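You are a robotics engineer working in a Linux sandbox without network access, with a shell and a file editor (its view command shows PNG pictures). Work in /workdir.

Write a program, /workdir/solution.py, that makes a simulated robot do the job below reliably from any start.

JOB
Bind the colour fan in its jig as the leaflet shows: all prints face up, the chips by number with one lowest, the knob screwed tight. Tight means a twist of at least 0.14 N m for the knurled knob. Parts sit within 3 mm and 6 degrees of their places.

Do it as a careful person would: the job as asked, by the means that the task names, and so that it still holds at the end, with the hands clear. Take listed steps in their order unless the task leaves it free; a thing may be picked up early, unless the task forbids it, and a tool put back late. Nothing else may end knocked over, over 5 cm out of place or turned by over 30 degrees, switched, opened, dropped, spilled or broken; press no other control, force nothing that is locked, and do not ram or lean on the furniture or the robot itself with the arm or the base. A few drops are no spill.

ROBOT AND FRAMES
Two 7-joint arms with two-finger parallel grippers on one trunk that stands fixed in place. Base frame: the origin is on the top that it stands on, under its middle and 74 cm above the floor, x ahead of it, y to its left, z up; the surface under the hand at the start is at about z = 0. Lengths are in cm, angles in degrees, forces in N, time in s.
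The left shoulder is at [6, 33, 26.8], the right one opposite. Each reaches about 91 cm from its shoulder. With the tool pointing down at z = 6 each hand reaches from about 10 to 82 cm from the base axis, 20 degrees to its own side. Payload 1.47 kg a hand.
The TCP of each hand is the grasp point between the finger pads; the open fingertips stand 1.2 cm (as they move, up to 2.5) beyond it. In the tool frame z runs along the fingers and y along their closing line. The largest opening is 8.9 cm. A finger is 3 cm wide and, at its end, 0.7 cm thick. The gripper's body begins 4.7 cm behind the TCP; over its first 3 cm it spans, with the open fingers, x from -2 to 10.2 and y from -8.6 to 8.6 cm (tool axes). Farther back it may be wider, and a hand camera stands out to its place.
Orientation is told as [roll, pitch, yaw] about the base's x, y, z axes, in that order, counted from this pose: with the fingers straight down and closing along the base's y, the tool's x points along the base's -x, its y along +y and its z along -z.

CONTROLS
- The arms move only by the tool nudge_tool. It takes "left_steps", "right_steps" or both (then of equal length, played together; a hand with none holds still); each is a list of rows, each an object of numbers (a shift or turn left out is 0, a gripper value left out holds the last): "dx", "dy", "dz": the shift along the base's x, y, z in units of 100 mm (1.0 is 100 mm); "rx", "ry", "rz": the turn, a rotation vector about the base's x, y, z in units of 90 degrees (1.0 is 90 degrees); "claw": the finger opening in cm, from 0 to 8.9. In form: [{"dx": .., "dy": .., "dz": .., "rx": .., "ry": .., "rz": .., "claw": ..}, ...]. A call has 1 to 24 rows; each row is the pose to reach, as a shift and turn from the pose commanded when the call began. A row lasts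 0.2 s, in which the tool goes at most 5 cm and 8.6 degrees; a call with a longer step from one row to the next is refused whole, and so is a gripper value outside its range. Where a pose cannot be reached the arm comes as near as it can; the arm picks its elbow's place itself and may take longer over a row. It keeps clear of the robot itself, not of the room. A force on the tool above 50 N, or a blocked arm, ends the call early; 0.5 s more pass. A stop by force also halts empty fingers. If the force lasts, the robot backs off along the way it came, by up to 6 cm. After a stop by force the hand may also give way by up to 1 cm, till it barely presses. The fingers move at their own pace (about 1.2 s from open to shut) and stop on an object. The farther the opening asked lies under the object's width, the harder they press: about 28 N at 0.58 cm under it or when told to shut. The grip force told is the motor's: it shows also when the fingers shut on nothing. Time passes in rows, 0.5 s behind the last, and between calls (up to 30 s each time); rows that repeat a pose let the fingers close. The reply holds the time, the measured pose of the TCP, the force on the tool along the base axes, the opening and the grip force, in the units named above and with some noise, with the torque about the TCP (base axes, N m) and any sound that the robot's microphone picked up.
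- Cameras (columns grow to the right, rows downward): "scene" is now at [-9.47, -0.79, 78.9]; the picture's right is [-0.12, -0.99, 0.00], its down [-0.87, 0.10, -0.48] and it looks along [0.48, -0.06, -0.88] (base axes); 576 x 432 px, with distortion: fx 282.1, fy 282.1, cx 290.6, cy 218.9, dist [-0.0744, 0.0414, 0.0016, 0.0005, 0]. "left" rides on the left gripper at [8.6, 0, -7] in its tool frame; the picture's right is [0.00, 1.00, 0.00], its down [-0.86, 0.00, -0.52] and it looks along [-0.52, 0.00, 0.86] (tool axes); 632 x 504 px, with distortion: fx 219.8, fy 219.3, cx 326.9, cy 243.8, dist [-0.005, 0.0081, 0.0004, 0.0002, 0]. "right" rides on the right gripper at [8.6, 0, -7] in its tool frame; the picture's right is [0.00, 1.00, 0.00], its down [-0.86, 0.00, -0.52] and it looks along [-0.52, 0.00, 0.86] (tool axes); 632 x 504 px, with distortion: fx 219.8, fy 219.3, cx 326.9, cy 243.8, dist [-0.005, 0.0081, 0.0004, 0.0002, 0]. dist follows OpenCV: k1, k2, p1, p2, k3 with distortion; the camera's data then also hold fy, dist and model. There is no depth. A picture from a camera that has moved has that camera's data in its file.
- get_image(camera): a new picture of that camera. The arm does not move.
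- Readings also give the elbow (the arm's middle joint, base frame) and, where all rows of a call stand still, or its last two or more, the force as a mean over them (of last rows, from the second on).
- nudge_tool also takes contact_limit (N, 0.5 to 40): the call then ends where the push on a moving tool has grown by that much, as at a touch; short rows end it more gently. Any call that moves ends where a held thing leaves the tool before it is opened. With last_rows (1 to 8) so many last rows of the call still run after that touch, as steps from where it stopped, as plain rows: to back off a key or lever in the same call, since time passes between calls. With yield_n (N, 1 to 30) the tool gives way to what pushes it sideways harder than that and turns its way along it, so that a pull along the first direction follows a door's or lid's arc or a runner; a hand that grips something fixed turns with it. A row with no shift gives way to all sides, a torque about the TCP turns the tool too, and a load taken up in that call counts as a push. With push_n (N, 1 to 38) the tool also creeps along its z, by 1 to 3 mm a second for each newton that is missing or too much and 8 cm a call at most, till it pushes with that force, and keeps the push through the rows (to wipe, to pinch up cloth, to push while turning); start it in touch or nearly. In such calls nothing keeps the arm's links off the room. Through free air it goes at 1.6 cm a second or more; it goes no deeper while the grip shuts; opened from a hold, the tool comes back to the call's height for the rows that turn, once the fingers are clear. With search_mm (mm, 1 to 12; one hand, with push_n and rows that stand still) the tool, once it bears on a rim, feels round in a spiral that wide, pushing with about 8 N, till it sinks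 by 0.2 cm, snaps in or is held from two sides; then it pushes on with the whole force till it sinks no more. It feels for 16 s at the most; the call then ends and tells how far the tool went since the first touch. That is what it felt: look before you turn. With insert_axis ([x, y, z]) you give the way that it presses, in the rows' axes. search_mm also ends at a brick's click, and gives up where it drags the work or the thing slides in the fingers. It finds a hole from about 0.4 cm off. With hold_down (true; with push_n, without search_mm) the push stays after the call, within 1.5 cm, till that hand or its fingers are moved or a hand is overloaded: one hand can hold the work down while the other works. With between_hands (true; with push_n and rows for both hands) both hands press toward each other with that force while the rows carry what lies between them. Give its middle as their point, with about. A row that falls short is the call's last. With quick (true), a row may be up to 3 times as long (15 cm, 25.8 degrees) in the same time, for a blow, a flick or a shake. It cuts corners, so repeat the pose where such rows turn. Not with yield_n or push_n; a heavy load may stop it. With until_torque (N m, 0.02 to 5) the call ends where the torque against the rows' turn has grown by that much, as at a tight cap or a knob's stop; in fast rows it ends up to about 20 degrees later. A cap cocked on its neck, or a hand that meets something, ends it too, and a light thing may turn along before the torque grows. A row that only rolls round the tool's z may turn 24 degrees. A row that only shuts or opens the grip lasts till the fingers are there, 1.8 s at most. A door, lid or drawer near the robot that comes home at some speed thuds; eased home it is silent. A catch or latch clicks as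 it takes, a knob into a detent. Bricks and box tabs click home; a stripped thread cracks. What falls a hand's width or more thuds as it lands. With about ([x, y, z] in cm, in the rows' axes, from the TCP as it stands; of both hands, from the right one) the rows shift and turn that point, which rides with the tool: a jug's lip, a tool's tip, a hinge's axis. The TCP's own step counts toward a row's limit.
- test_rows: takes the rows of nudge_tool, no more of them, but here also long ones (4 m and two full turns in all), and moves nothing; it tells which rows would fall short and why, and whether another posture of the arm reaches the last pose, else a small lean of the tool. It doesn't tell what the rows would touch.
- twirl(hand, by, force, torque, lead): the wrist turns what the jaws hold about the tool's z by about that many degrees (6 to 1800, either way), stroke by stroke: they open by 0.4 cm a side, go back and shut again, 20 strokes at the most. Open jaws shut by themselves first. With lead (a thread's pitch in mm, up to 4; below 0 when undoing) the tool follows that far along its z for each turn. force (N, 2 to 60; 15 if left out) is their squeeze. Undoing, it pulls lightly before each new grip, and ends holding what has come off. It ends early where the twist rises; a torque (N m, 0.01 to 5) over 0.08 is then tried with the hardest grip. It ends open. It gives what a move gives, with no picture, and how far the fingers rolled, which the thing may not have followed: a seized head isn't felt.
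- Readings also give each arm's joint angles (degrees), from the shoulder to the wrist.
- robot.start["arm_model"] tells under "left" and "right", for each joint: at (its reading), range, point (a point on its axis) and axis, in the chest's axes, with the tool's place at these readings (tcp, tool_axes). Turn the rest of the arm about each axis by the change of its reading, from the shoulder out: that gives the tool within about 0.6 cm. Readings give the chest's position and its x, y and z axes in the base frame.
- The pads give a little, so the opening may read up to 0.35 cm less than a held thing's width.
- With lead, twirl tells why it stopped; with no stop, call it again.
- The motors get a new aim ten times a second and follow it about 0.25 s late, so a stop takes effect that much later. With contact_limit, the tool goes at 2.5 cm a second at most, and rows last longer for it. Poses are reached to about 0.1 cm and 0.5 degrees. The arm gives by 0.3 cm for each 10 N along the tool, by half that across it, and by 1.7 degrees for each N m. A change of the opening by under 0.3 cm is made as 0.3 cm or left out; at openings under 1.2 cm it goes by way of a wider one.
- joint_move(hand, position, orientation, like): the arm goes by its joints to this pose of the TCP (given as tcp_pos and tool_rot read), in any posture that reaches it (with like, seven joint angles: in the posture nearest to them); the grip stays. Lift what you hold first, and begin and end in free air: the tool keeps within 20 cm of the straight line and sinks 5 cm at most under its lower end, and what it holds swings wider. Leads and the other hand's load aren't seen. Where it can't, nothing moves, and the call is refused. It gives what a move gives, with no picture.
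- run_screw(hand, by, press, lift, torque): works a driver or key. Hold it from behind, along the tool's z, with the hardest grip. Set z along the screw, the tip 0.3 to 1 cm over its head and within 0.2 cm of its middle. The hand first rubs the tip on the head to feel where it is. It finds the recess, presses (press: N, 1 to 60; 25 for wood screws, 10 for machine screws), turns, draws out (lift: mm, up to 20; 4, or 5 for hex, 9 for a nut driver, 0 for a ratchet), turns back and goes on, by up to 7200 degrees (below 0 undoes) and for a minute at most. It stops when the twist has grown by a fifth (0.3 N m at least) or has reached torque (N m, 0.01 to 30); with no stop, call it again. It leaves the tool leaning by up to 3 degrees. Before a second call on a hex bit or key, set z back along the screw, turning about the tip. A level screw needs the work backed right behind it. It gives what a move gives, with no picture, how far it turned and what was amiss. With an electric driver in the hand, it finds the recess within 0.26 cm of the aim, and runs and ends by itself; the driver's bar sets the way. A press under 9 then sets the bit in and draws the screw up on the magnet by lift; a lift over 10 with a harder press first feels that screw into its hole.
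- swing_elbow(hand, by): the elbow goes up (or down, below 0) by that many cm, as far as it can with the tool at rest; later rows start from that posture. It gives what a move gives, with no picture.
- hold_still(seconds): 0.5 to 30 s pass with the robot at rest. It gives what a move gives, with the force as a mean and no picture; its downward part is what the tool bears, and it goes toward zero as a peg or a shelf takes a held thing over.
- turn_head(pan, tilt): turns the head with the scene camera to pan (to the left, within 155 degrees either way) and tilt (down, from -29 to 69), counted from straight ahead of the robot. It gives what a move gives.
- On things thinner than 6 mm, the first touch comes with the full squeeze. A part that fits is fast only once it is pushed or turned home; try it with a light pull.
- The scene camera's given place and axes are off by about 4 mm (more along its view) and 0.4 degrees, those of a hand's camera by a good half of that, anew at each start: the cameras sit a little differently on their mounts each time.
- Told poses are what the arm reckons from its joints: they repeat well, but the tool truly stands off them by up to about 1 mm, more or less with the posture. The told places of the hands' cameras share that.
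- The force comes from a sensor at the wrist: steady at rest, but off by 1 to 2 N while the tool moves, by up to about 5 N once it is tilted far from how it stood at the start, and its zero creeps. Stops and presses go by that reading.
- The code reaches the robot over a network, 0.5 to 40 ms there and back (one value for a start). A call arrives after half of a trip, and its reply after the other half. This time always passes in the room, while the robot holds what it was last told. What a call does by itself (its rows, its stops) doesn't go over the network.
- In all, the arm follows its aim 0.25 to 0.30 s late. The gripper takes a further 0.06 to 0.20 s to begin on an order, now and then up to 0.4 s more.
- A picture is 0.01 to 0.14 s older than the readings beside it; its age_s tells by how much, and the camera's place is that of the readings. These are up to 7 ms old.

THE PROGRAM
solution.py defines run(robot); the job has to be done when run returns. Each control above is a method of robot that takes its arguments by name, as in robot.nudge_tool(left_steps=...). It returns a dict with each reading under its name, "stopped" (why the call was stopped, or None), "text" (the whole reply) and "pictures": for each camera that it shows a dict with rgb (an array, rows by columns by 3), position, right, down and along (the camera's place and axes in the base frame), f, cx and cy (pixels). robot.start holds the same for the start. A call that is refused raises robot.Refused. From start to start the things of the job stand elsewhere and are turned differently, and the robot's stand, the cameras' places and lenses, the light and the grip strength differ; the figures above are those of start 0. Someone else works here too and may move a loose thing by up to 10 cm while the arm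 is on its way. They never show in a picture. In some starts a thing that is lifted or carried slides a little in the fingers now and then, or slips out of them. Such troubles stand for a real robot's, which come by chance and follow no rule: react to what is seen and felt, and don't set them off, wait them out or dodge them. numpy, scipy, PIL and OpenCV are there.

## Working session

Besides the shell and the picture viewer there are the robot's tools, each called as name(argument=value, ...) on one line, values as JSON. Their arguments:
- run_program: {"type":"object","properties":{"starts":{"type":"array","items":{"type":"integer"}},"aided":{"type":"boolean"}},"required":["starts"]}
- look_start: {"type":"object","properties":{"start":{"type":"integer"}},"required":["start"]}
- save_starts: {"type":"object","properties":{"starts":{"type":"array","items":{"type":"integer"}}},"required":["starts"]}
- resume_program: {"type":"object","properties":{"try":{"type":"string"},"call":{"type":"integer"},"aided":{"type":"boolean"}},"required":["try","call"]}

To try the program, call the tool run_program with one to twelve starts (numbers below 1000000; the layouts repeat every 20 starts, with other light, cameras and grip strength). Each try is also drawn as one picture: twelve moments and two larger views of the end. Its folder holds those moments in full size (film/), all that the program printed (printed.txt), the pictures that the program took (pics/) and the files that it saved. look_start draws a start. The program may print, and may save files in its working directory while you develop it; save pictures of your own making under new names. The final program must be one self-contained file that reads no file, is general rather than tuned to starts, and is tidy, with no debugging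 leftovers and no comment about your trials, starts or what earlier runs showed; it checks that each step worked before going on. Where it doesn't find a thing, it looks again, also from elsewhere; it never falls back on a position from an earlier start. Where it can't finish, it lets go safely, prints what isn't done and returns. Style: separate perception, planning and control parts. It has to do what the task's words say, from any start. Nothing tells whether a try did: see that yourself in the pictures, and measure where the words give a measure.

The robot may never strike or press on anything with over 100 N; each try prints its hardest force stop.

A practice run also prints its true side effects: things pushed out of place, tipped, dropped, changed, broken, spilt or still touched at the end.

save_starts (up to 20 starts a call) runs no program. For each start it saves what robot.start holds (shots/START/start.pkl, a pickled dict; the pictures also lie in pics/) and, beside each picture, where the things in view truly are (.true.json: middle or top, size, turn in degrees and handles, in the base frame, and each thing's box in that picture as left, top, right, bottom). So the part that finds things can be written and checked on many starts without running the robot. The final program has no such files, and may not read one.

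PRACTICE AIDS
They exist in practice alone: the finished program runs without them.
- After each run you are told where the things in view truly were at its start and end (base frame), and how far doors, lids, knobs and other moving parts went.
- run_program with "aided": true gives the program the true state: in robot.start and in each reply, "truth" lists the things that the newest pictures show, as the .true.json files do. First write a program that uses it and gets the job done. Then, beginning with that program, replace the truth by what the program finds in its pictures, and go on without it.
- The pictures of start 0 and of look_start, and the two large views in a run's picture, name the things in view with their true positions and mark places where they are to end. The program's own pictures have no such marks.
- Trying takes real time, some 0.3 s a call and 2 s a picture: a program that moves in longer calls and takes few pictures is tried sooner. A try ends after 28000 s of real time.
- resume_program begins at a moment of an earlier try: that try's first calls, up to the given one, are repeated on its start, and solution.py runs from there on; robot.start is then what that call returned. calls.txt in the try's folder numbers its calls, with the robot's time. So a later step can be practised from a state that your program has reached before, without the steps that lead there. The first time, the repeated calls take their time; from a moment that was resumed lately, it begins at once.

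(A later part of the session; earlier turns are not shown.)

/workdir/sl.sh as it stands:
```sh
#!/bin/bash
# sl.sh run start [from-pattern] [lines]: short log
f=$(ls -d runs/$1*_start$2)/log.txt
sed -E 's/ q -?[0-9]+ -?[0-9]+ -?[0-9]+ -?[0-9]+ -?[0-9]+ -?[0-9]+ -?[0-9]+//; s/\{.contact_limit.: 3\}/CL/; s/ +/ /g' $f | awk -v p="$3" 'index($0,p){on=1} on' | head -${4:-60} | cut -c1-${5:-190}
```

run_program(starts=[1,2,6,7])

```text
start 1: the program ran to its end; ended at 1126 s after 861 calls; force stops 0; side effects: none; picture: runs/016_start1/film.png
truly, at the start (base frame, cm): binding post middle [36.2, -28.5, 3.9], turned -90.0 degrees; back cover middle [38.2, 40.8, 2.2], turned -92.0 degrees; red chip middle [24.4, -15.4, 2.1], turned -90.0 degrees; orange chip middle [23.4, 28.2, 2.1], turned -92.0 degrees; yellow chip middle [38.6, -15.3, 2.1], turned -90.0 degrees; green chip middle [37.4, 21.0, 2.1], turned -92.0 degrees; teal chip middle [24.0, 41.4, 2.1], turned -92.0 degrees; blue chip middle [24.5, -28.6, 2.1], turned -90.0 degrees; purple chip middle [37.9, 34.2, 2.1], turned -92.0 degrees; pink chip middle [24.4, -8.8, 2.1], turned -90.0 degrees; brown chip middle [23.2, 21.6, 2.1], turned -92.0 degrees; grey chip middle [38.6, -8.7, 2.1], turned -90.0 degrees; silver chip middle [23.7, 34.8, 2.1], turned -92.0 degrees; white chip middle [37.6, 27.6, 2.1], turned -92.0 degrees; title cover middle [24.5, -22.0, 2.2], turned -90.0 degrees; nylon washer middle [35.7, -22.1, 2.1], turned -90.0 degrees
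truly, at the end (base frame, cm): binding post middle [21.6, 4.0, 4.2], turned -90.0 degrees; back cover middle [25.6, 4.0, 2.1], turned -90.0 degrees; red chip middle [25.6, 4.0, 2.4], turned -90.0 degrees; orange chip middle [25.6, 4.0, 2.6], turned -90.0 degrees; yellow chip middle [25.6, 3.9, 2.9], turned -90.0 degrees; green chip middle [25.6, 3.9, 3.1], turned -90.0 degrees; teal chip middle [25.6, 4.0, 3.4], turned -90.0 degrees; blue chip middle [25.6, 4.0, 3.6], turned -90.0 degrees; purple chip middle [25.6, 4.0, 3.8], turned -90.0 degrees; pink chip middle [25.6, 4.1, 4.1], turned -90.0 degrees; brown chip middle [25.6, 4.0, 4.3], turned -90.0 degrees; grey chip middle [25.6, 4.1, 4.6], turned -90.0 degrees; silver chip middle [25.6, 3.9, 4.8], turned -90.0 degrees; white chip middle [25.6, 4.0, 5.1], turned -90.0 degrees; title cover middle [25.6, 4.0, 5.3], turned -90.0 degrees; nylon washer middle [21.6, 4.0, 5.7], turned -89.0 degrees
post: it does not go down in its place
post: it does not go down in its place
post: it does not go down in its place
post: it does not go down in its place
knob: the right hand fell short of its place
knob: the right hand fell short of its place
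knob: the right hand fell short of its place
knob: the right hand fell short of its place
knob: the right hand fell short of its place
knob: the right hand fell short of its place
knob: the right hand fell short of its place
knob: the right hand fell short of its place
Stopped: the knob could not be put in place. Not done: knob.
cpu 77 calls 861 looks 171

start 2: the program ran to its end; ended at 729 s after 426 calls; force stops 0; side effects: none; picture: runs/016_start2/film.png
truly, at the start (base frame, cm): binding post middle [30.7, -38.7, 3.9], turned -37.0 degrees; back cover middle [34.5, 28.5, 2.2], turned -93.0 degrees; red chip middle [23.7, -27.3, 2.1], turned -97.0 degrees; orange chip middle [19.7, 16.1, 2.1], turned -93.0 degrees; yellow chip middle [37.8, -29.0, 2.1], turned -97.0 degrees; green chip middle [33.5, 8.8, 2.1], turned -93.0 degrees; teal chip middle [20.4, 29.3, 2.1], turned -93.0 degrees; blue chip middle [22.1, -40.4, 2.1], turned -97.0 degrees; purple chip middle [34.2, 22.0, 2.1], turned -93.0 degrees; pink chip middle [24.5, -20.7, 2.1], turned -97.0 degrees; brown chip middle [19.4, 9.5, 2.1], turned -93.0 degrees; grey chip middle [38.6, -22.4, 2.1], turned -97.0 degrees; silver chip middle [20.0, 22.7, 2.1], turned -93.0 degrees; white chip middle [33.9, 15.4, 2.1], turned -93.0 degrees; title cover middle [22.9, -33.9, 2.2], turned -97.0 degrees; nylon washer middle [34.0, -35.4, 2.1], turned -97.0 degrees
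truly, at the end (base frame, cm): binding post middle [21.7, -6.0, 4.2], turned -2.0 degrees; back cover middle [25.7, -6.0, 2.1], turned -90.0 degrees; red chip middle [25.7, -6.0, 2.4], turned -90.0 degrees; orange chip middle [25.7, -6.1, 2.6], turned -90.0 degrees; yellow chip middle [25.8, -6.0, 2.9], turned -90.0 degrees; green chip middle [25.7, -6.0, 3.1], turned -90.0 degrees; teal chip middle [25.7, -6.0, 3.4], turned -90.0 degrees; blue chip middle [25.7, -6.0, 3.6], turned -90.0 degrees; purple chip middle [25.7, -6.0, 3.8], turned -90.0 degrees; pink chip middle [25.7, -6.0, 4.1], turned -90.0 degrees; brown chip middle [25.7, -6.0, 4.3], turned -90.0 degrees; grey chip middle [25.7, -6.0, 4.6], turned -90.0 degrees; silver chip middle [25.7, -6.0, 4.8], turned -90.0 degrees; white chip middle [25.7, -6.0, 5.1], turned -90.0 degrees; title cover middle [25.7, -6.0, 5.3], turned -90.0 degrees; nylon washer middle [21.7, -6.0, 5.7], turned -98.0 degrees
chip 6: it slipped out of the fingers
The fan is bound and the knob is tight.
cpu 37 calls 426 looks 93

start 6: the program ran to its end; ended at 715 s after 549 calls; force stops 0; side effects: none; picture: runs/016_start6/film.png
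truly, at the start (base frame, cm): binding post middle [32.2, -30.6, 3.9], turned 23.0 degrees; back cover middle [36.4, 34.4, 2.2], turned -91.0 degrees; red chip middle [22.8, -21.1, 2.1], turned -83.0 degrees; orange chip middle [21.9, 21.6, 2.1], turned -91.0 degrees; yellow chip middle [36.9, -19.4, 2.1], turned -83.0 degrees; green chip middle [35.9, 14.6, 2.1], turned -91.0 degrees; teal chip middle [22.2, 34.8, 2.1], turned -91.0 degrees; blue chip middle [24.4, -34.2, 2.1], turned -83.0 degrees; purple chip middle [36.2, 27.8, 2.1], turned -91.0 degrees; pink chip middle [22.0, -14.6, 2.1], turned -83.0 degrees; brown chip middle [21.7, 15.0, 2.1], turned -91.0 degrees; grey chip middle [36.1, -12.9, 2.1], turned -83.0 degrees; silver chip middle [22.0, 28.2, 2.1], turned -91.0 degrees; white chip middle [36.1, 21.2, 2.1], turned -91.0 degrees; title cover middle [23.6, -27.7, 2.2], turned -83.0 degrees; nylon washer middle [34.8, -26.5, 2.1], turned -83.0 degrees
truly, at the end (base frame, cm): binding post middle [21.6, -1.0, 4.2], turned 0.0 degrees; back cover middle [25.6, -1.1, 2.1], turned -90.0 degrees; red chip middle [25.6, -1.0, 2.4], turned -90.0 degrees; orange chip middle [25.6, -1.0, 2.6], turned -90.0 degrees; yellow chip middle [25.6, -0.9, 2.9], turned -90.0 degrees; green chip middle [25.6, -1.0, 3.1], turned -90.0 degrees; teal chip middle [25.6, -1.0, 3.4], turned -90.0 degrees; blue chip middle [25.6, -1.1, 3.6], turned -90.0 degrees; purple chip middle [25.6, -1.0, 3.8], turned -90.0 degrees; pink chip middle [25.6, -1.0, 4.1], turned -90.0 degrees; brown chip middle [25.6, -1.0, 4.3], turned -90.0 degrees; grey chip middle [25.6, -1.0, 4.6], turned -90.0 degrees; silver chip middle [25.6, -1.0, 4.8], turned -90.0 degrees; white chip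 middle [25.6, -1.0, 5.1], turned -90.0 degrees; title cover middle [25.6, -1.0, 5.3], turned -90.0 degrees; nylon washer middle [21.7, -1.0, 5.7], turned -79.0 degrees
knob: the knob is not where it was seen
knob: the knob is not where it was seen
knob: the knob is not where it was seen
knob: the knob is not where it was seen
knob: the knob is not where it was seen
knob: the knob is not where it was seen
knob: the knob is not where it was seen
knob: the knob is not where it was seen
Stopped: the knob could not be put in place. Not done: knob.
cpu 79 calls 549 looks 141

start 7: the program ran to its end; ended at 1316 s after 900 calls; force stops 0; side effects: none; picture: runs/016_start7/film.png
truly, at the start (base frame, cm): binding post middle [28.9, -24.6, 3.9], turned -107.0 degrees; back cover middle [41.0, 38.6, 2.2], turned -82.0 degrees; red chip middle [23.4, -14.6, 2.1], turned -103.0 degrees; orange chip middle [28.7, 23.6, 2.1], turned -82.0 degrees; yellow chip middle [37.2, -17.7, 2.1], turned -103.0 degrees; green chip middle [43.6, 18.9, 2.1], turned -82.0 degrees; teal chip middle [26.9, 36.7, 2.1], turned -82.0 degrees; blue chip middle [20.5, -27.5, 2.1], turned -103.0 degrees; purple chip middle [41.9, 32.0, 2.1], turned -82.0 degrees; pink chip middle [24.8, -8.2, 2.1], turned -103.0 degrees; brown chip middle [29.5, 17.1, 2.1], turned -82.0 degrees; grey chip middle [38.6, -11.3, 2.1], turned -103.0 degrees; silver chip middle [27.8, 30.2, 2.1], turned -82.0 degrees; white chip middle [42.7, 25.5, 2.1], turned -82.0 degrees; title cover middle [21.9, -21.1, 2.2], turned -103.0 degrees; nylon washer middle [32.8, -23.7, 2.1], turned -103.0 degrees
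truly, at the end (base frame, cm): binding post middle [26.7, 4.0, 4.2], turned -92.0 degrees; back cover middle [30.6, 4.0, 2.1], turned -90.0 degrees; red chip middle [30.6, 4.0, 2.4], turned -90.0 degrees; orange chip middle [30.7, 4.0, 2.6], turned -90.0 degrees; yellow chip middle [30.6, 4.0, 2.9], turned -90.0 degrees; green chip middle [30.6, 4.0, 3.1], turned -90.0 degrees; teal chip middle [30.6, 4.0, 3.4], turned -90.0 degrees; blue chip middle [30.7, 4.0, 3.6], turned -90.0 degrees; purple chip middle [30.7, 3.9, 3.8], turned -90.0 degrees; pink chip middle [30.7, 4.0, 4.1], turned -91.0 degrees; brown chip middle [30.7, 4.0, 4.3], turned -91.0 degrees; grey chip middle [30.7, 4.0, 4.6], turned -91.0 degrees; silver chip middle [30.7, 4.0, 4.8], turned -90.0 degrees; white chip middle [30.7, 4.0, 5.1], turned -90.0 degrees; title cover middle [30.7, 4.1, 5.3], turned -90.0 degrees; nylon washer middle [26.7, 4.0, 5.7], turned -104.0 degrees
post: it does not go down in its place
post: it does not go down in its place
post: it does not go down in its place
post: it does not go down in its place
post: it does not go down in its place
post: it does not go down in its place
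knob: the knob is not where it was seen
knob: the knob is not where it was seen
knob: the knob is not where it was seen
knob: the knob is not where it was seen
knob: the knob is not where it was seen
The fan is bound and the knob is tight.
cpu 96 calls 900 looks 189
```

```bash
cd /workdir; for s in 1 7; do echo "--- $s"; grep -v "^  #" runs/016_start$s/log.txt | awk '/== back cover/{exit} 1' | cut -c1-120 | head -36; done; ./sl.sh 016 1 "gauge" 14
```

```text
--- 1
jig None 0.0
jig (26.40 3.70 0.00 | 0.0 0.0 0.2) 0.85
CALIB right (-0.24 -0.15 -0.36 | -0.2 0.1 -0.2) (25.85 4.00 0.00 | 0.0 0.0 -0.0) 0.89
CALIB left (0.13 0.08 0.05 | -0.1 -0.2 0.8) (25.95 3.95 0.00 | 0.0 0.0 -0.7) 0.9
========= post
locate post 14 (36.13 -28.52 1.20 | 0.0 0.0 0.2) 0.82
confirm post (36.13 -28.52 1.20 | 0.0 0.0 0.2) -> (36.22 -28.55 1.20 | 0.0 0.0 0.6) 0.73
confirm post (36.22 -28.55 1.20 | 0.0 0.0 0.6) -> (36.22 -28.54 1.20 | 0.0 0.0 1.1) 0.8
gauge (0.15 -0.04 -0.02 | 0.1 0.6 -1.1) 0.86
insert (0, 0) underside 1.99 short 0.49
gauge (-0.01 -0.02 -0.01 | 0.0 0.1 -0.4) 0.87
insert (0, 0) underside 1.98 short 0.48
gauge (0.02 0.00 -0.02 | 0.0 0.2 0.1) 0.87
insert (0.12, 0) underside 1.75 short 0.25
gauge (-0.06 0.01 -0.02 | 0.1 3.1 0.6) 0.82
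insert (-0.12, 0) underside 2.01 short 0.5
gauge (-0.23 -0.01 0.03 | 0.1 -2.4 0.0) 0.92
insert (0, 0.12) underside 2.0 short 0.5
gauge (-0.05 0.00 -0.00 | 0.1 0.1 0.1) 0.92
insert (0, -0.12) underside 1.97 short 0.47
MISHAP post it does not go down in its place
locate post 25 (35.84 -28.58 0.00 | 0.0 0.0 -5.0) 0.82
confirm post (35.84 -28.58 0.00 | 0.0 0.0 -5.0) -> (36.40 -28.58 1.20 | 0.0 0.0 -2.2) 0.72
confirm post (36.40 -28.58 1.20 | 0.0 0.0 -2.2) -> (36.35 -28.63 1.20 | 0.0 0.0 -2.5) 0.82
gauge (0.16 -0.03 -0.01 | 0.1 0.6 -1.1) 0.85
insert (0, 0) underside 1.96 short 0.46
gauge (0.01 0.00 -0.00 | 0.0 0.1 0.2) 0.85
insert (0, 0) underside 1.97 short 0.47
gauge (0.01 -0.02 0.00 | 0.0 -0.0 -0.5) 0.85
insert (0.12, 0) underside 1.98 short 0.48
gauge (-0.01 -0.01 -0.01 | 0.0 0.1 -0.1) 0.85
insert (-0.12, 0) underside 1.97 short 0.47
gauge (-0.00 0.03 -0.01 | -0.0 0.1 1.1) 0.85
insert (0, 0.12) underside 1.97 short 0.47
gauge (-0.01 -0.01 -0.00 | 0.0 0.0 -0.2) 0.85
insert (0, -0.12) underside 1.96 short 0.46
--- 7
jig (31.60 4.02 0.00 | 0.0 0.0 -0.5) 0.93
CALIB right (-0.31 -0.42 -0.60 | -0.0 0.4 -0.2) (30.91 4.04 0.00 | 0.0 0.0 -0.0) 0.96
CALIB left (-0.19 0.06 -0.45 | -0.1 0.8 -0.2) (30.91 3.98 0.00 | 0.0 0.0 0.3) 0.96
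========= post
locate post 14 (28.79 -24.69 1.20 | 0.0 0.0 69.9) 0.66
confirm post (28.79 -24.69 1.20 | 0.0 0.0 69.9) -> (28.89 -24.60 1.20 | 0.0 0.0 73.3) 0.66
confirm post (28.89 -24.60 1.20 | 0.0 0.0 -16.7) -> (28.84 -24.61 1.20 | 0.0 0.0 -15.2) 0.78
gauge (-0.12 -0.01 0.00 | -0.0 1.5 -0.7) 0.92
insert (0, 0) underside 1.94 short 0.44
gauge (-0.02 -0.00 -0.00 | 0.0 -0.1 -0.2) 0.9
insert (0, 0) underside 1.95 short 0.45
gauge (-0.02 0.01 -0.00 | -0.0 -0.0 0.3) 0.9
insert (0.12, 0) underside 1.97 short 0.47
gauge (-0.02 -0.00 -0.00 | -0.0 0.6 -0.4) 0.82
insert (-0.12, 0) underside 1.93 short 0.43
gauge (-0.01 0.01 0.00 | -0.0 -0.1 0.3) 0.9
insert (0, 0.12) underside 2.01 short 0.51
gauge (-0.01 -0.01 0.00 | 0.0 -0.0 -0.4) 0.9
insert (0, -0.12) underside 1.96 short 0.46
MISHAP post it does not go down in its place
locate post 25 (29.05 -24.70 1.20 | 0.0 0.0 -14.7) 0.7
confirm post (29.05 -24.70 1.20 | 0.0 0.0 -14.7) -> (29.09 -24.67 1.20 | 0.0 0.0 -14.8) 0.76
confirm post (29.09 -24.67 1.20 | 0.0 0.0 -14.8) -> (29.06 -24.67 1.20 | 0.0 0.0 -15.4) 0.66
gauge (0.17 0.00 -0.00 | -0.0 0.5 0.2) 0.87
insert (0, 0) underside 2.0 short 0.5
gauge (0.02 -0.01 0.01 | -0.0 -0.0 -0.4) 0.93
insert (0, 0) underside 1.99 short 0.49
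gauge (0.02 0.01 0.01 | -0.0 0.0 0.4) 0.87
insert (0.12, 0) underside 2.01 short 0.51
gauge (0.01 0.01 0.00 | -0.0 0.1 0.4) 0.87
insert (-0.12, 0) underside 2.0 short 0.5
gauge (-0.01 -0.02 0.01 | 0.0 -0.1 -0.3) 0.93
insert (0, 0.12) underside 2.01 short 0.51
gauge (-0.01 0.03 0.00 | -0.1 -0.0 1.1) 0.93
insert (0, -0.12) underside 2.02 short 0.52
MISHAP post it does not go down in its place
gauge (0.15 -0.04 -0.02 | 0.1 0.6 -1.1) 0.86
 #66 r nudge t 79.0 21.45 4.1 7.3 | 0.3 0.7 -178.6 F -0.2 0.0 -0.2 Tz 0.01 gap 0.79 28.5 
 #67 r nudge t 79.9 21.41 3.98 7.27 | 0.4 0.6 -178.6 F 0.0 -0.2 -0.3 Tz 0.01 gap 0.79 27.5 
 #68 r nudge t 80.8 21.47 4.05 7.36 | -0.4 0.5 -178.6 F 0.1 -0.1 -0.3 Tz 0.01 gap 0.79 28.6 
 #69 r nudge CL t 82.4 21.46 4.04 7.0 | -0.3 0.5 -178.6 F 0.1 -0.1 0.4 Tz 0.01 gap 0.79 27.4 STOP stopped in row 5 (right hand): TOUCH 
insert (0, 0) underside 1.99 short 0.49
 #70 r nudge t 83.3 21.4 4.08 7.63 | 0.2 0.7 -178.7 F 0.1 0.2 -0.4 Tz 0.01 gap 0.79 28.5 
 #71 look right v020 
gauge (-0.01 -0.02 -0.01 | 0.0 0.1 -0.4) 0.87
 #72 r nudge t 84.2 21.36 4.05 7.3 | 0.3 0.7 -178.1 F 0.0 0.2 -0.5 Tz 0.0 gap 0.79 27.6 
 #73 r nudge t 85.2 21.38 4.07 7.3 | -0.2 1.0 -178.2 F 0.1 0.3 -0.3 Tz 0.0 gap 0.79 28.3 
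 #74 r nudge t 86.1 21.39 4.08 7.29 | 0.3 0.7 -178.2 F -0.1 0.2 -0.3 Tz 0.0 gap 0.79 28.0 
 #75 r nudge CL t 87.7 21.48 4.1 6.99 | 0.2 0.7 -178.2 F 0.0 -0.2 0.2 Tz 0.0 gap 0.79 28.0 STOP stopped in row 5 (right hand): TOUCH 
insert (0, 0) underside 1.98 short 0.48
```

```bash
cd /workdir && for s in 1 2 6 7; do echo "--- $s"; grep -v "^  #" runs/016_start$s/log.txt | awk '/== washer/{on=1} on' | cut -c1-130 | head -24; done; ./sl.sh 016 2 "== chip 6" 32
```

```text
--- 1
========= washer
locate washer 122 (16.40 30.72 2.30 | 0.0 0.0 0.0) 0.01
locate washer 115 (35.66 -22.16 2.30 | 0.0 0.0 0.0) 1.0
confirm washer (35.66 -22.16 2.30 | 0.0 0.0 0.0) -> (35.67 -22.16 2.30 | 0.0 0.0 0.0) 1.0
confirm washer (35.67 -22.16 2.30 | 0.0 0.0 0.0) -> (35.66 -22.16 2.30 | 0.0 0.0 0.0) 1.0
gauge (0.02 -0.03 0.01 | -0.1 2.3 -0.0) 0.88
insert (0, 0) underside 5.65 short -0.05
check (-0.06 -0.07 0.02 | 0.0 -0.0 -0.0) 0.72
========= knob
locate knob 122 (26.30 5.03 1.81 | 38.1 6.7 0.6) 0.0
locate knob 115 (27.29 3.55 1.68 | -38.0 7.2 -0.7) 0.0
locate knob 111 (26.25 5.13 1.81 | 38.3 6.6 0.6) 0.0
locate knob 107 (27.34 3.56 1.69 | -37.5 6.6 -0.6) 0.0
locate knob 103 (26.24 5.05 1.81 | 38.1 6.7 0.6) 0.0
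locate knob 99 (27.24 3.49 1.66 | -38.1 7.1 -0.7) 0.0
locate knob 95 (26.25 5.17 1.80 | 38.0 6.3 0.4) 0.0
locate knob 87 None 0.0
locate knob 83 (22.72 3.12 1.69 | 33.8 -4.2 -2.8) 0.0
locate knob 79 (29.24 4.97 -0.42 | -162.5 64.6 95.2) 0.43
locate knob 75 None 0.0
locate knob 71 None 0.0
locate knob 70 (28.97 -1.09 2.00 | 156.0 6.9 -0.4) 0.0
locate knob 69 (29.35 4.97 -0.15 | 12.6 80.9 -161.5) 0.58
locate knob 68 None 0.0
--- 2
========= washer
locate washer 77 (11.58 28.67 2.30 | 0.0 0.0 0.0) 0.0
locate washer 69 (33.97 -35.38 2.30 | 0.0 0.0 0.0) 1.0
confirm washer (33.97 -35.38 2.30 | 0.0 0.0 0.0) -> (33.97 -35.38 2.30 | 0.0 0.0 0.0) 1.0
confirm washer (33.97 -35.38 2.30 | 0.0 0.0 0.0) -> (33.95 -35.38 2.30 | 0.0 0.0 0.0) 1.0
gauge (0.07 0.01 0.00 | -0.0 2.6 -0.0) 0.65
insert (0, 0) underside 5.56 short -0.11
check (-0.05 0.02 0.02 | -0.0 0.2 -0.0) 0.64
========= knob
locate knob 77 (22.66 -5.75 1.93 | 39.6 13.0 2.9) 0.0
locate knob 69 (42.68 -38.06 2.12 | 1.8 22.3 177.9) 0.9
confirm knob (42.68 -38.06 2.12 | 1.8 22.3 177.9) -> (42.70 -38.02 1.88 | 0.0 0.0 0.0) 0.78
confirm knob (42.70 -38.02 1.88 | 0.0 0.0 0.0) -> (42.70 -38.04 1.88 | 0.0 -0.0 -0.0) 0.8
gauge (0.10 0.00 -0.00 | -0.0 0.6 -0.0) 0.85
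insert (0, 0) underside 6.67 short 0.79
check (0.00 0.03 0.06 | 0.0 0.1 0.0) 0.9
--- 6
========= washer
locate washer 74 (6.30 28.20 2.30 | 0.0 0.0 0.0) 0.0
locate washer 67 (34.69 -26.37 2.30 | 0.0 0.0 0.0) 1.0
confirm washer (34.69 -26.37 2.30 | 0.0 0.0 0.0) -> (34.72 -26.55 2.30 | 0.0 0.0 0.0) 1.0
confirm washer (34.72 -26.55 2.30 | 0.0 0.0 0.0) -> (34.67 -26.56 2.30 | 0.0 0.0 0.0) 1.0
gauge (0.05 -0.01 0.01 | -0.0 3.3 -0.0) 0.67
insert (0, 0) underside 5.79 short 0.01
check (-0.07 0.03 0.03 | 0.1 0.0 0.0) 0.78
========= knob
locate knob 74 (26.52 -0.13 1.81 | 38.3 7.1 0.7) 0.0
locate knob 67 (26.69 -1.34 1.77 | -37.4 7.1 -0.7) 0.0
locate knob 63 (26.58 -0.21 1.79 | 38.2 7.0 0.7) 0.0
locate knob 59 (28.76 -7.48 1.70 | -39.6 7.9 -1.0) 0.0
locate knob 58 (26.66 -1.34 1.76 | -37.6 7.2 -0.7) 0.0
locate knob 57 (26.24 -1.61 1.72 | -36.5 7.5 -0.8) 0.0
locate knob 56 (28.19 6.89 0.32 | -60.5 66.6 149.4) 0.17
locate knob 52 (26.58 -0.28 1.80 | 38.2 7.0 0.7) 0.0
locate knob 48 (26.71 -1.33 1.76 | -37.4 7.2 -0.7) 0.0
locate knob 44 (26.57 -0.22 1.80 | 38.1 6.7 0.6) 0.0
locate knob 84 (27.18 -1.67 1.88 | -49.8 -0.9 2.7) 0.0
locate knob 85 (26.15 -1.68 1.77 | -36.9 7.6 -0.9) 0.0
locate knob 87 None 0.0
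locate knob 88 (22.84 -0.55 1.95 | 36.2 14.8 3.3) 0.0
locate knob 90 (29.41 -3.61 1.88 | -0.9 -3.0 0.1) 0.0
--- 7
========= washer
locate washer 144 (32.81 9.65 2.30 | 0.0 0.0 0.0) 0.0
locate washer 137 (32.78 -23.63 2.30 | 0.0 0.0 0.0) 1.0
confirm washer (32.78 -23.63 2.30 | 0.0 0.0 0.0) -> (32.77 -23.69 2.30 | 0.0 0.0 0.0) 0.99
confirm washer (32.77 -23.69 2.30 | 0.0 0.0 0.0) -> (32.73 -23.69 2.30 | 0.0 0.0 0.0) 1.0
gauge (0.10 0.01 0.00 | -0.0 3.3 -0.0) 0.57
insert (0, 0) underside 5.83 short 0.02
check (-0.10 -0.06 0.03 | -0.0 0.1 -0.0) 0.69
========= knob
locate knob 144 (31.84 4.69 1.79 | 38.1 7.2 0.8) 0.0
locate knob 137 (42.52 -26.18 1.45 | 5.9 37.1 -0.5) 0.89
confirm knob (42.52 -26.18 1.45 | 5.9 37.1 -0.5) -> (42.46 -26.19 1.16 | 27.2 23.6 36.1) 0.66
turn_knob right (43.87 -26.60 2.91 | 180.0 12.0 -16.1) (43.41 4.22 2.95 | 180.0 -23.4 90.0)
confirm knob (42.46 -26.19 1.16 | 27.2 23.6 36.1) -> (42.44 -26.16 1.18 | 32.6 24.9 36.9) 0.27
MISHAP knob the knob is not where it was seen
locate knob 157 (43.07 -26.31 2.00 | -4.4 20.5 91.1) 0.5
locate knob 158 (42.67 -26.26 1.85 | -10.8 27.5 -2.2) 0.74
confirm knob (42.67 -26.26 1.85 | -10.8 27.5 -2.2) -> (42.49 -26.20 1.15 | 6.5 33.7 -5.5) 0.68
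turn_knob right (43.89 -26.63 2.91 | 180.0 12.0 -17.1) (43.41 4.26 2.95 | 180.0 -22.3 90.0)
confirm knob (42.49 -26.20 1.15 | 6.5 33.7 -5.5) -> (42.50 -26.14 1.17 | 7.6 41.3 -4.3) 0.37
MISHAP knob the knob is not where it was seen
locate knob 162 (42.85 -26.34 1.69 | -4.6 54.0 3.5) 0.55
locate knob 163 (42.71 -26.26 1.87 | 12.8 26.2 48.8) 0.75
confirm knob (42.71 -26.26 1.87 | 12.8 26.2 48.8) -> (42.47 -26.17 1.15 | 25.7 23.4 37.5) 0.69
========= chip 6
locate chip 6 37 (22.13 -40.37 2.40 | 0.0 0.0 -7.0) 0.97
 #188 l nudge t 251.7 26.88 -6.14 14.02 | -0.5 -19.7 179.9 F 0.1 -0.1 -0.4 Tz 0.01 gap 5.12 0.0 
 #189 l joint t 253.8 28.79 25.0 16.03 | -0.1 -0.1 -179.9 F 0.0 0.0 -0.2 Tz 0.01 gap 5.12 0.1 
 #190 look left v044 
 #191 r joint t 254.8 23.14 -40.46 13.97 | -0.1 -12.0 173.1 F 0.1 -0.5 -0.1 Tz -0.01 gap 5.12 0.0 
 #192 r nudge t 256.0 23.11 -40.54 9.18 | 0.0 -12.1 173.1 F 0.0 -0.3 -0.3 Tz 0.0 gap 5.12 0.1 
 #193 look right v045 
confirm chip 6 (22.13 -40.37 2.40 | 0.0 0.0 -7.0) -> (22.04 -40.38 2.24 | 0.0 0.0 -7.0) 0.92
 #194 r nudge t 257.0 23.06 -40.47 6.0 | 0.0 -12.1 173.1 F 0.3 -0.6 -0.1 Tz -0.01 gap 5.12 0.0 
 #195 r nudge CL t 259.2 23.05 -40.5 4.5 | 0.2 -11.7 172.6 F 0.0 -0.2 -0.3 Tz -0.01 gap 5.12 0.1 
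 #196 r nudge t 260.5 23.05 -40.5 4.51 | 0.2 -11.7 172.6 F 0.0 -0.4 0.1 Tz -0.01 gap 3.6 17.6 
 #197 r nudge t 262.4 24.99 -21.6 10.3 | 0.6 -11.7 176.3 F 0.0 -0.7 -0.1 Tz -0.01 gap 3.19 0.1 STOP stopped in row 8 (right hand): the held thing left the tool; the commanded pose is now the
MISHAP chip 6 it slipped out of the fingers
 #198 r nudge t 263.6 24.98 -21.64 13.97 | 0.5 -11.7 176.4 F 0.2 -0.7 -0.4 Tz -0.02 gap 3.19 0.0 
 #199 r joint t 264.9 24.0 -21.56 17.01 | -0.1 0.0 180.0 F 0.3 -0.3 -0.2 Tz 0.01 gap 3.19 0.0 
 #200 look right v046 
locate chip 6 46 (22.74 -27.67 2.42 | 0.0 0.0 -6.8) 1.0
 #201 r nudge t 269.2 24.0 -21.59 16.99 | -0.1 0.0 180.0 F 0.1 -0.5 -0.4 Tz 0.01 gap 5.08 0.0 
 #202 r joint t 270.5 22.87 -27.64 13.99 | -0.1 -20.1 173.1 F 0.2 -0.4 -0.2 Tz -0.02 gap 5.08 0.0 
 #203 r nudge t 271.6 22.89 -27.79 9.2 | 0.0 -20.0 173.1 F -0.1 -0.5 -0.4 Tz -0.02 gap 5.08 0.0 
 #204 look right v047 
confirm chip 6 (22.74 -27.67 2.42 | 0.0 0.0 -6.8) -> (22.71 -27.68 2.24 | 0.0 0.0 -6.9) 0.99
 #205 r nudge t 272.6 22.91 -27.66 6.04 | 0.0 -20.0 173.1 F -0.2 -0.5 -0.2 Tz -0.02 gap 5.08 0.1 
 #206 r nudge CL t 274.8 22.81 -27.74 4.45 | 0.0 -20.0 173.1 F 0.3 -0.5 -0.2 Tz -0.02 gap 5.08 0.1 
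 #207 r nudge t 276.3 22.82 -27.7 4.44 | 0.0 -20.0 173.1 F 0.1 -0.8 0.1 Tz -0.03 gap 3.6 17.5 
 #208 r nudge t 279.3 25.74 -5.97 10.06 | -0.1 -19.9 -179.8 F 0.0 -0.8 -0.2 Tz -0.04 gap 3.6 16.6 
 #209 look right v048 
gauge (0.07 0.02 0.05 | -0.0 0.0 -0.1) 0.96
 #210 r nudge t 280.3 25.74 -5.95 9.68 | 0.1 -20.0 179.8 F 0.1 -0.7 -0.4 Tz -0.03 gap 3.6 17.0 
 #211 r nudge t 281.2 25.61 -5.98 9.7 | 0.1 -20.0 179.8 F 0.1 -0.7 -0.5 Tz -0.04 gap 3.6 17.3 
 #212 r nudge t 282.2 25.72 -6.05 9.7 | 0.1 -20.0 179.8 F -0.1 -0.7 -0.4 Tz -0.03 gap 3.6 17.8 
```

```bash
cd /workdir; ls; wc -l src/*
```

```text
__pycache__
build.sh
dev.py
devlog.py
digits.txt
expA.py
expB.py
expC.py
expD.py
expE.py
expF.py
explib.py
geo.py
kin.py
lg.py
m0.pkl
m0b.pkl
pics
runs
shots
sl.sh
solution.py
src
start0
t1.py
t10.py
t11.py
t12.py
t13.py
t14.py
t15.py
t16.py
t17.py
t18.py
t19.py
t2.py
t20.py
t21.py
t22.py
t3.py
t4.py
t5.py
t6.py
t7.py
t8.py
t9.py
tools_montage.py
tr.py
v
v.py
vk.py
zoom.py
   73 src/00_head.py
   96 src/10_geometry.py
  286 src/20_view.py
  271 src/30_parts.py
   90 src/35_knob.py
   81 src/50_arm.py
  159 src/55_plan.py
  116 src/70_hand.py
  305 src/80_job.py
 1477 total
```

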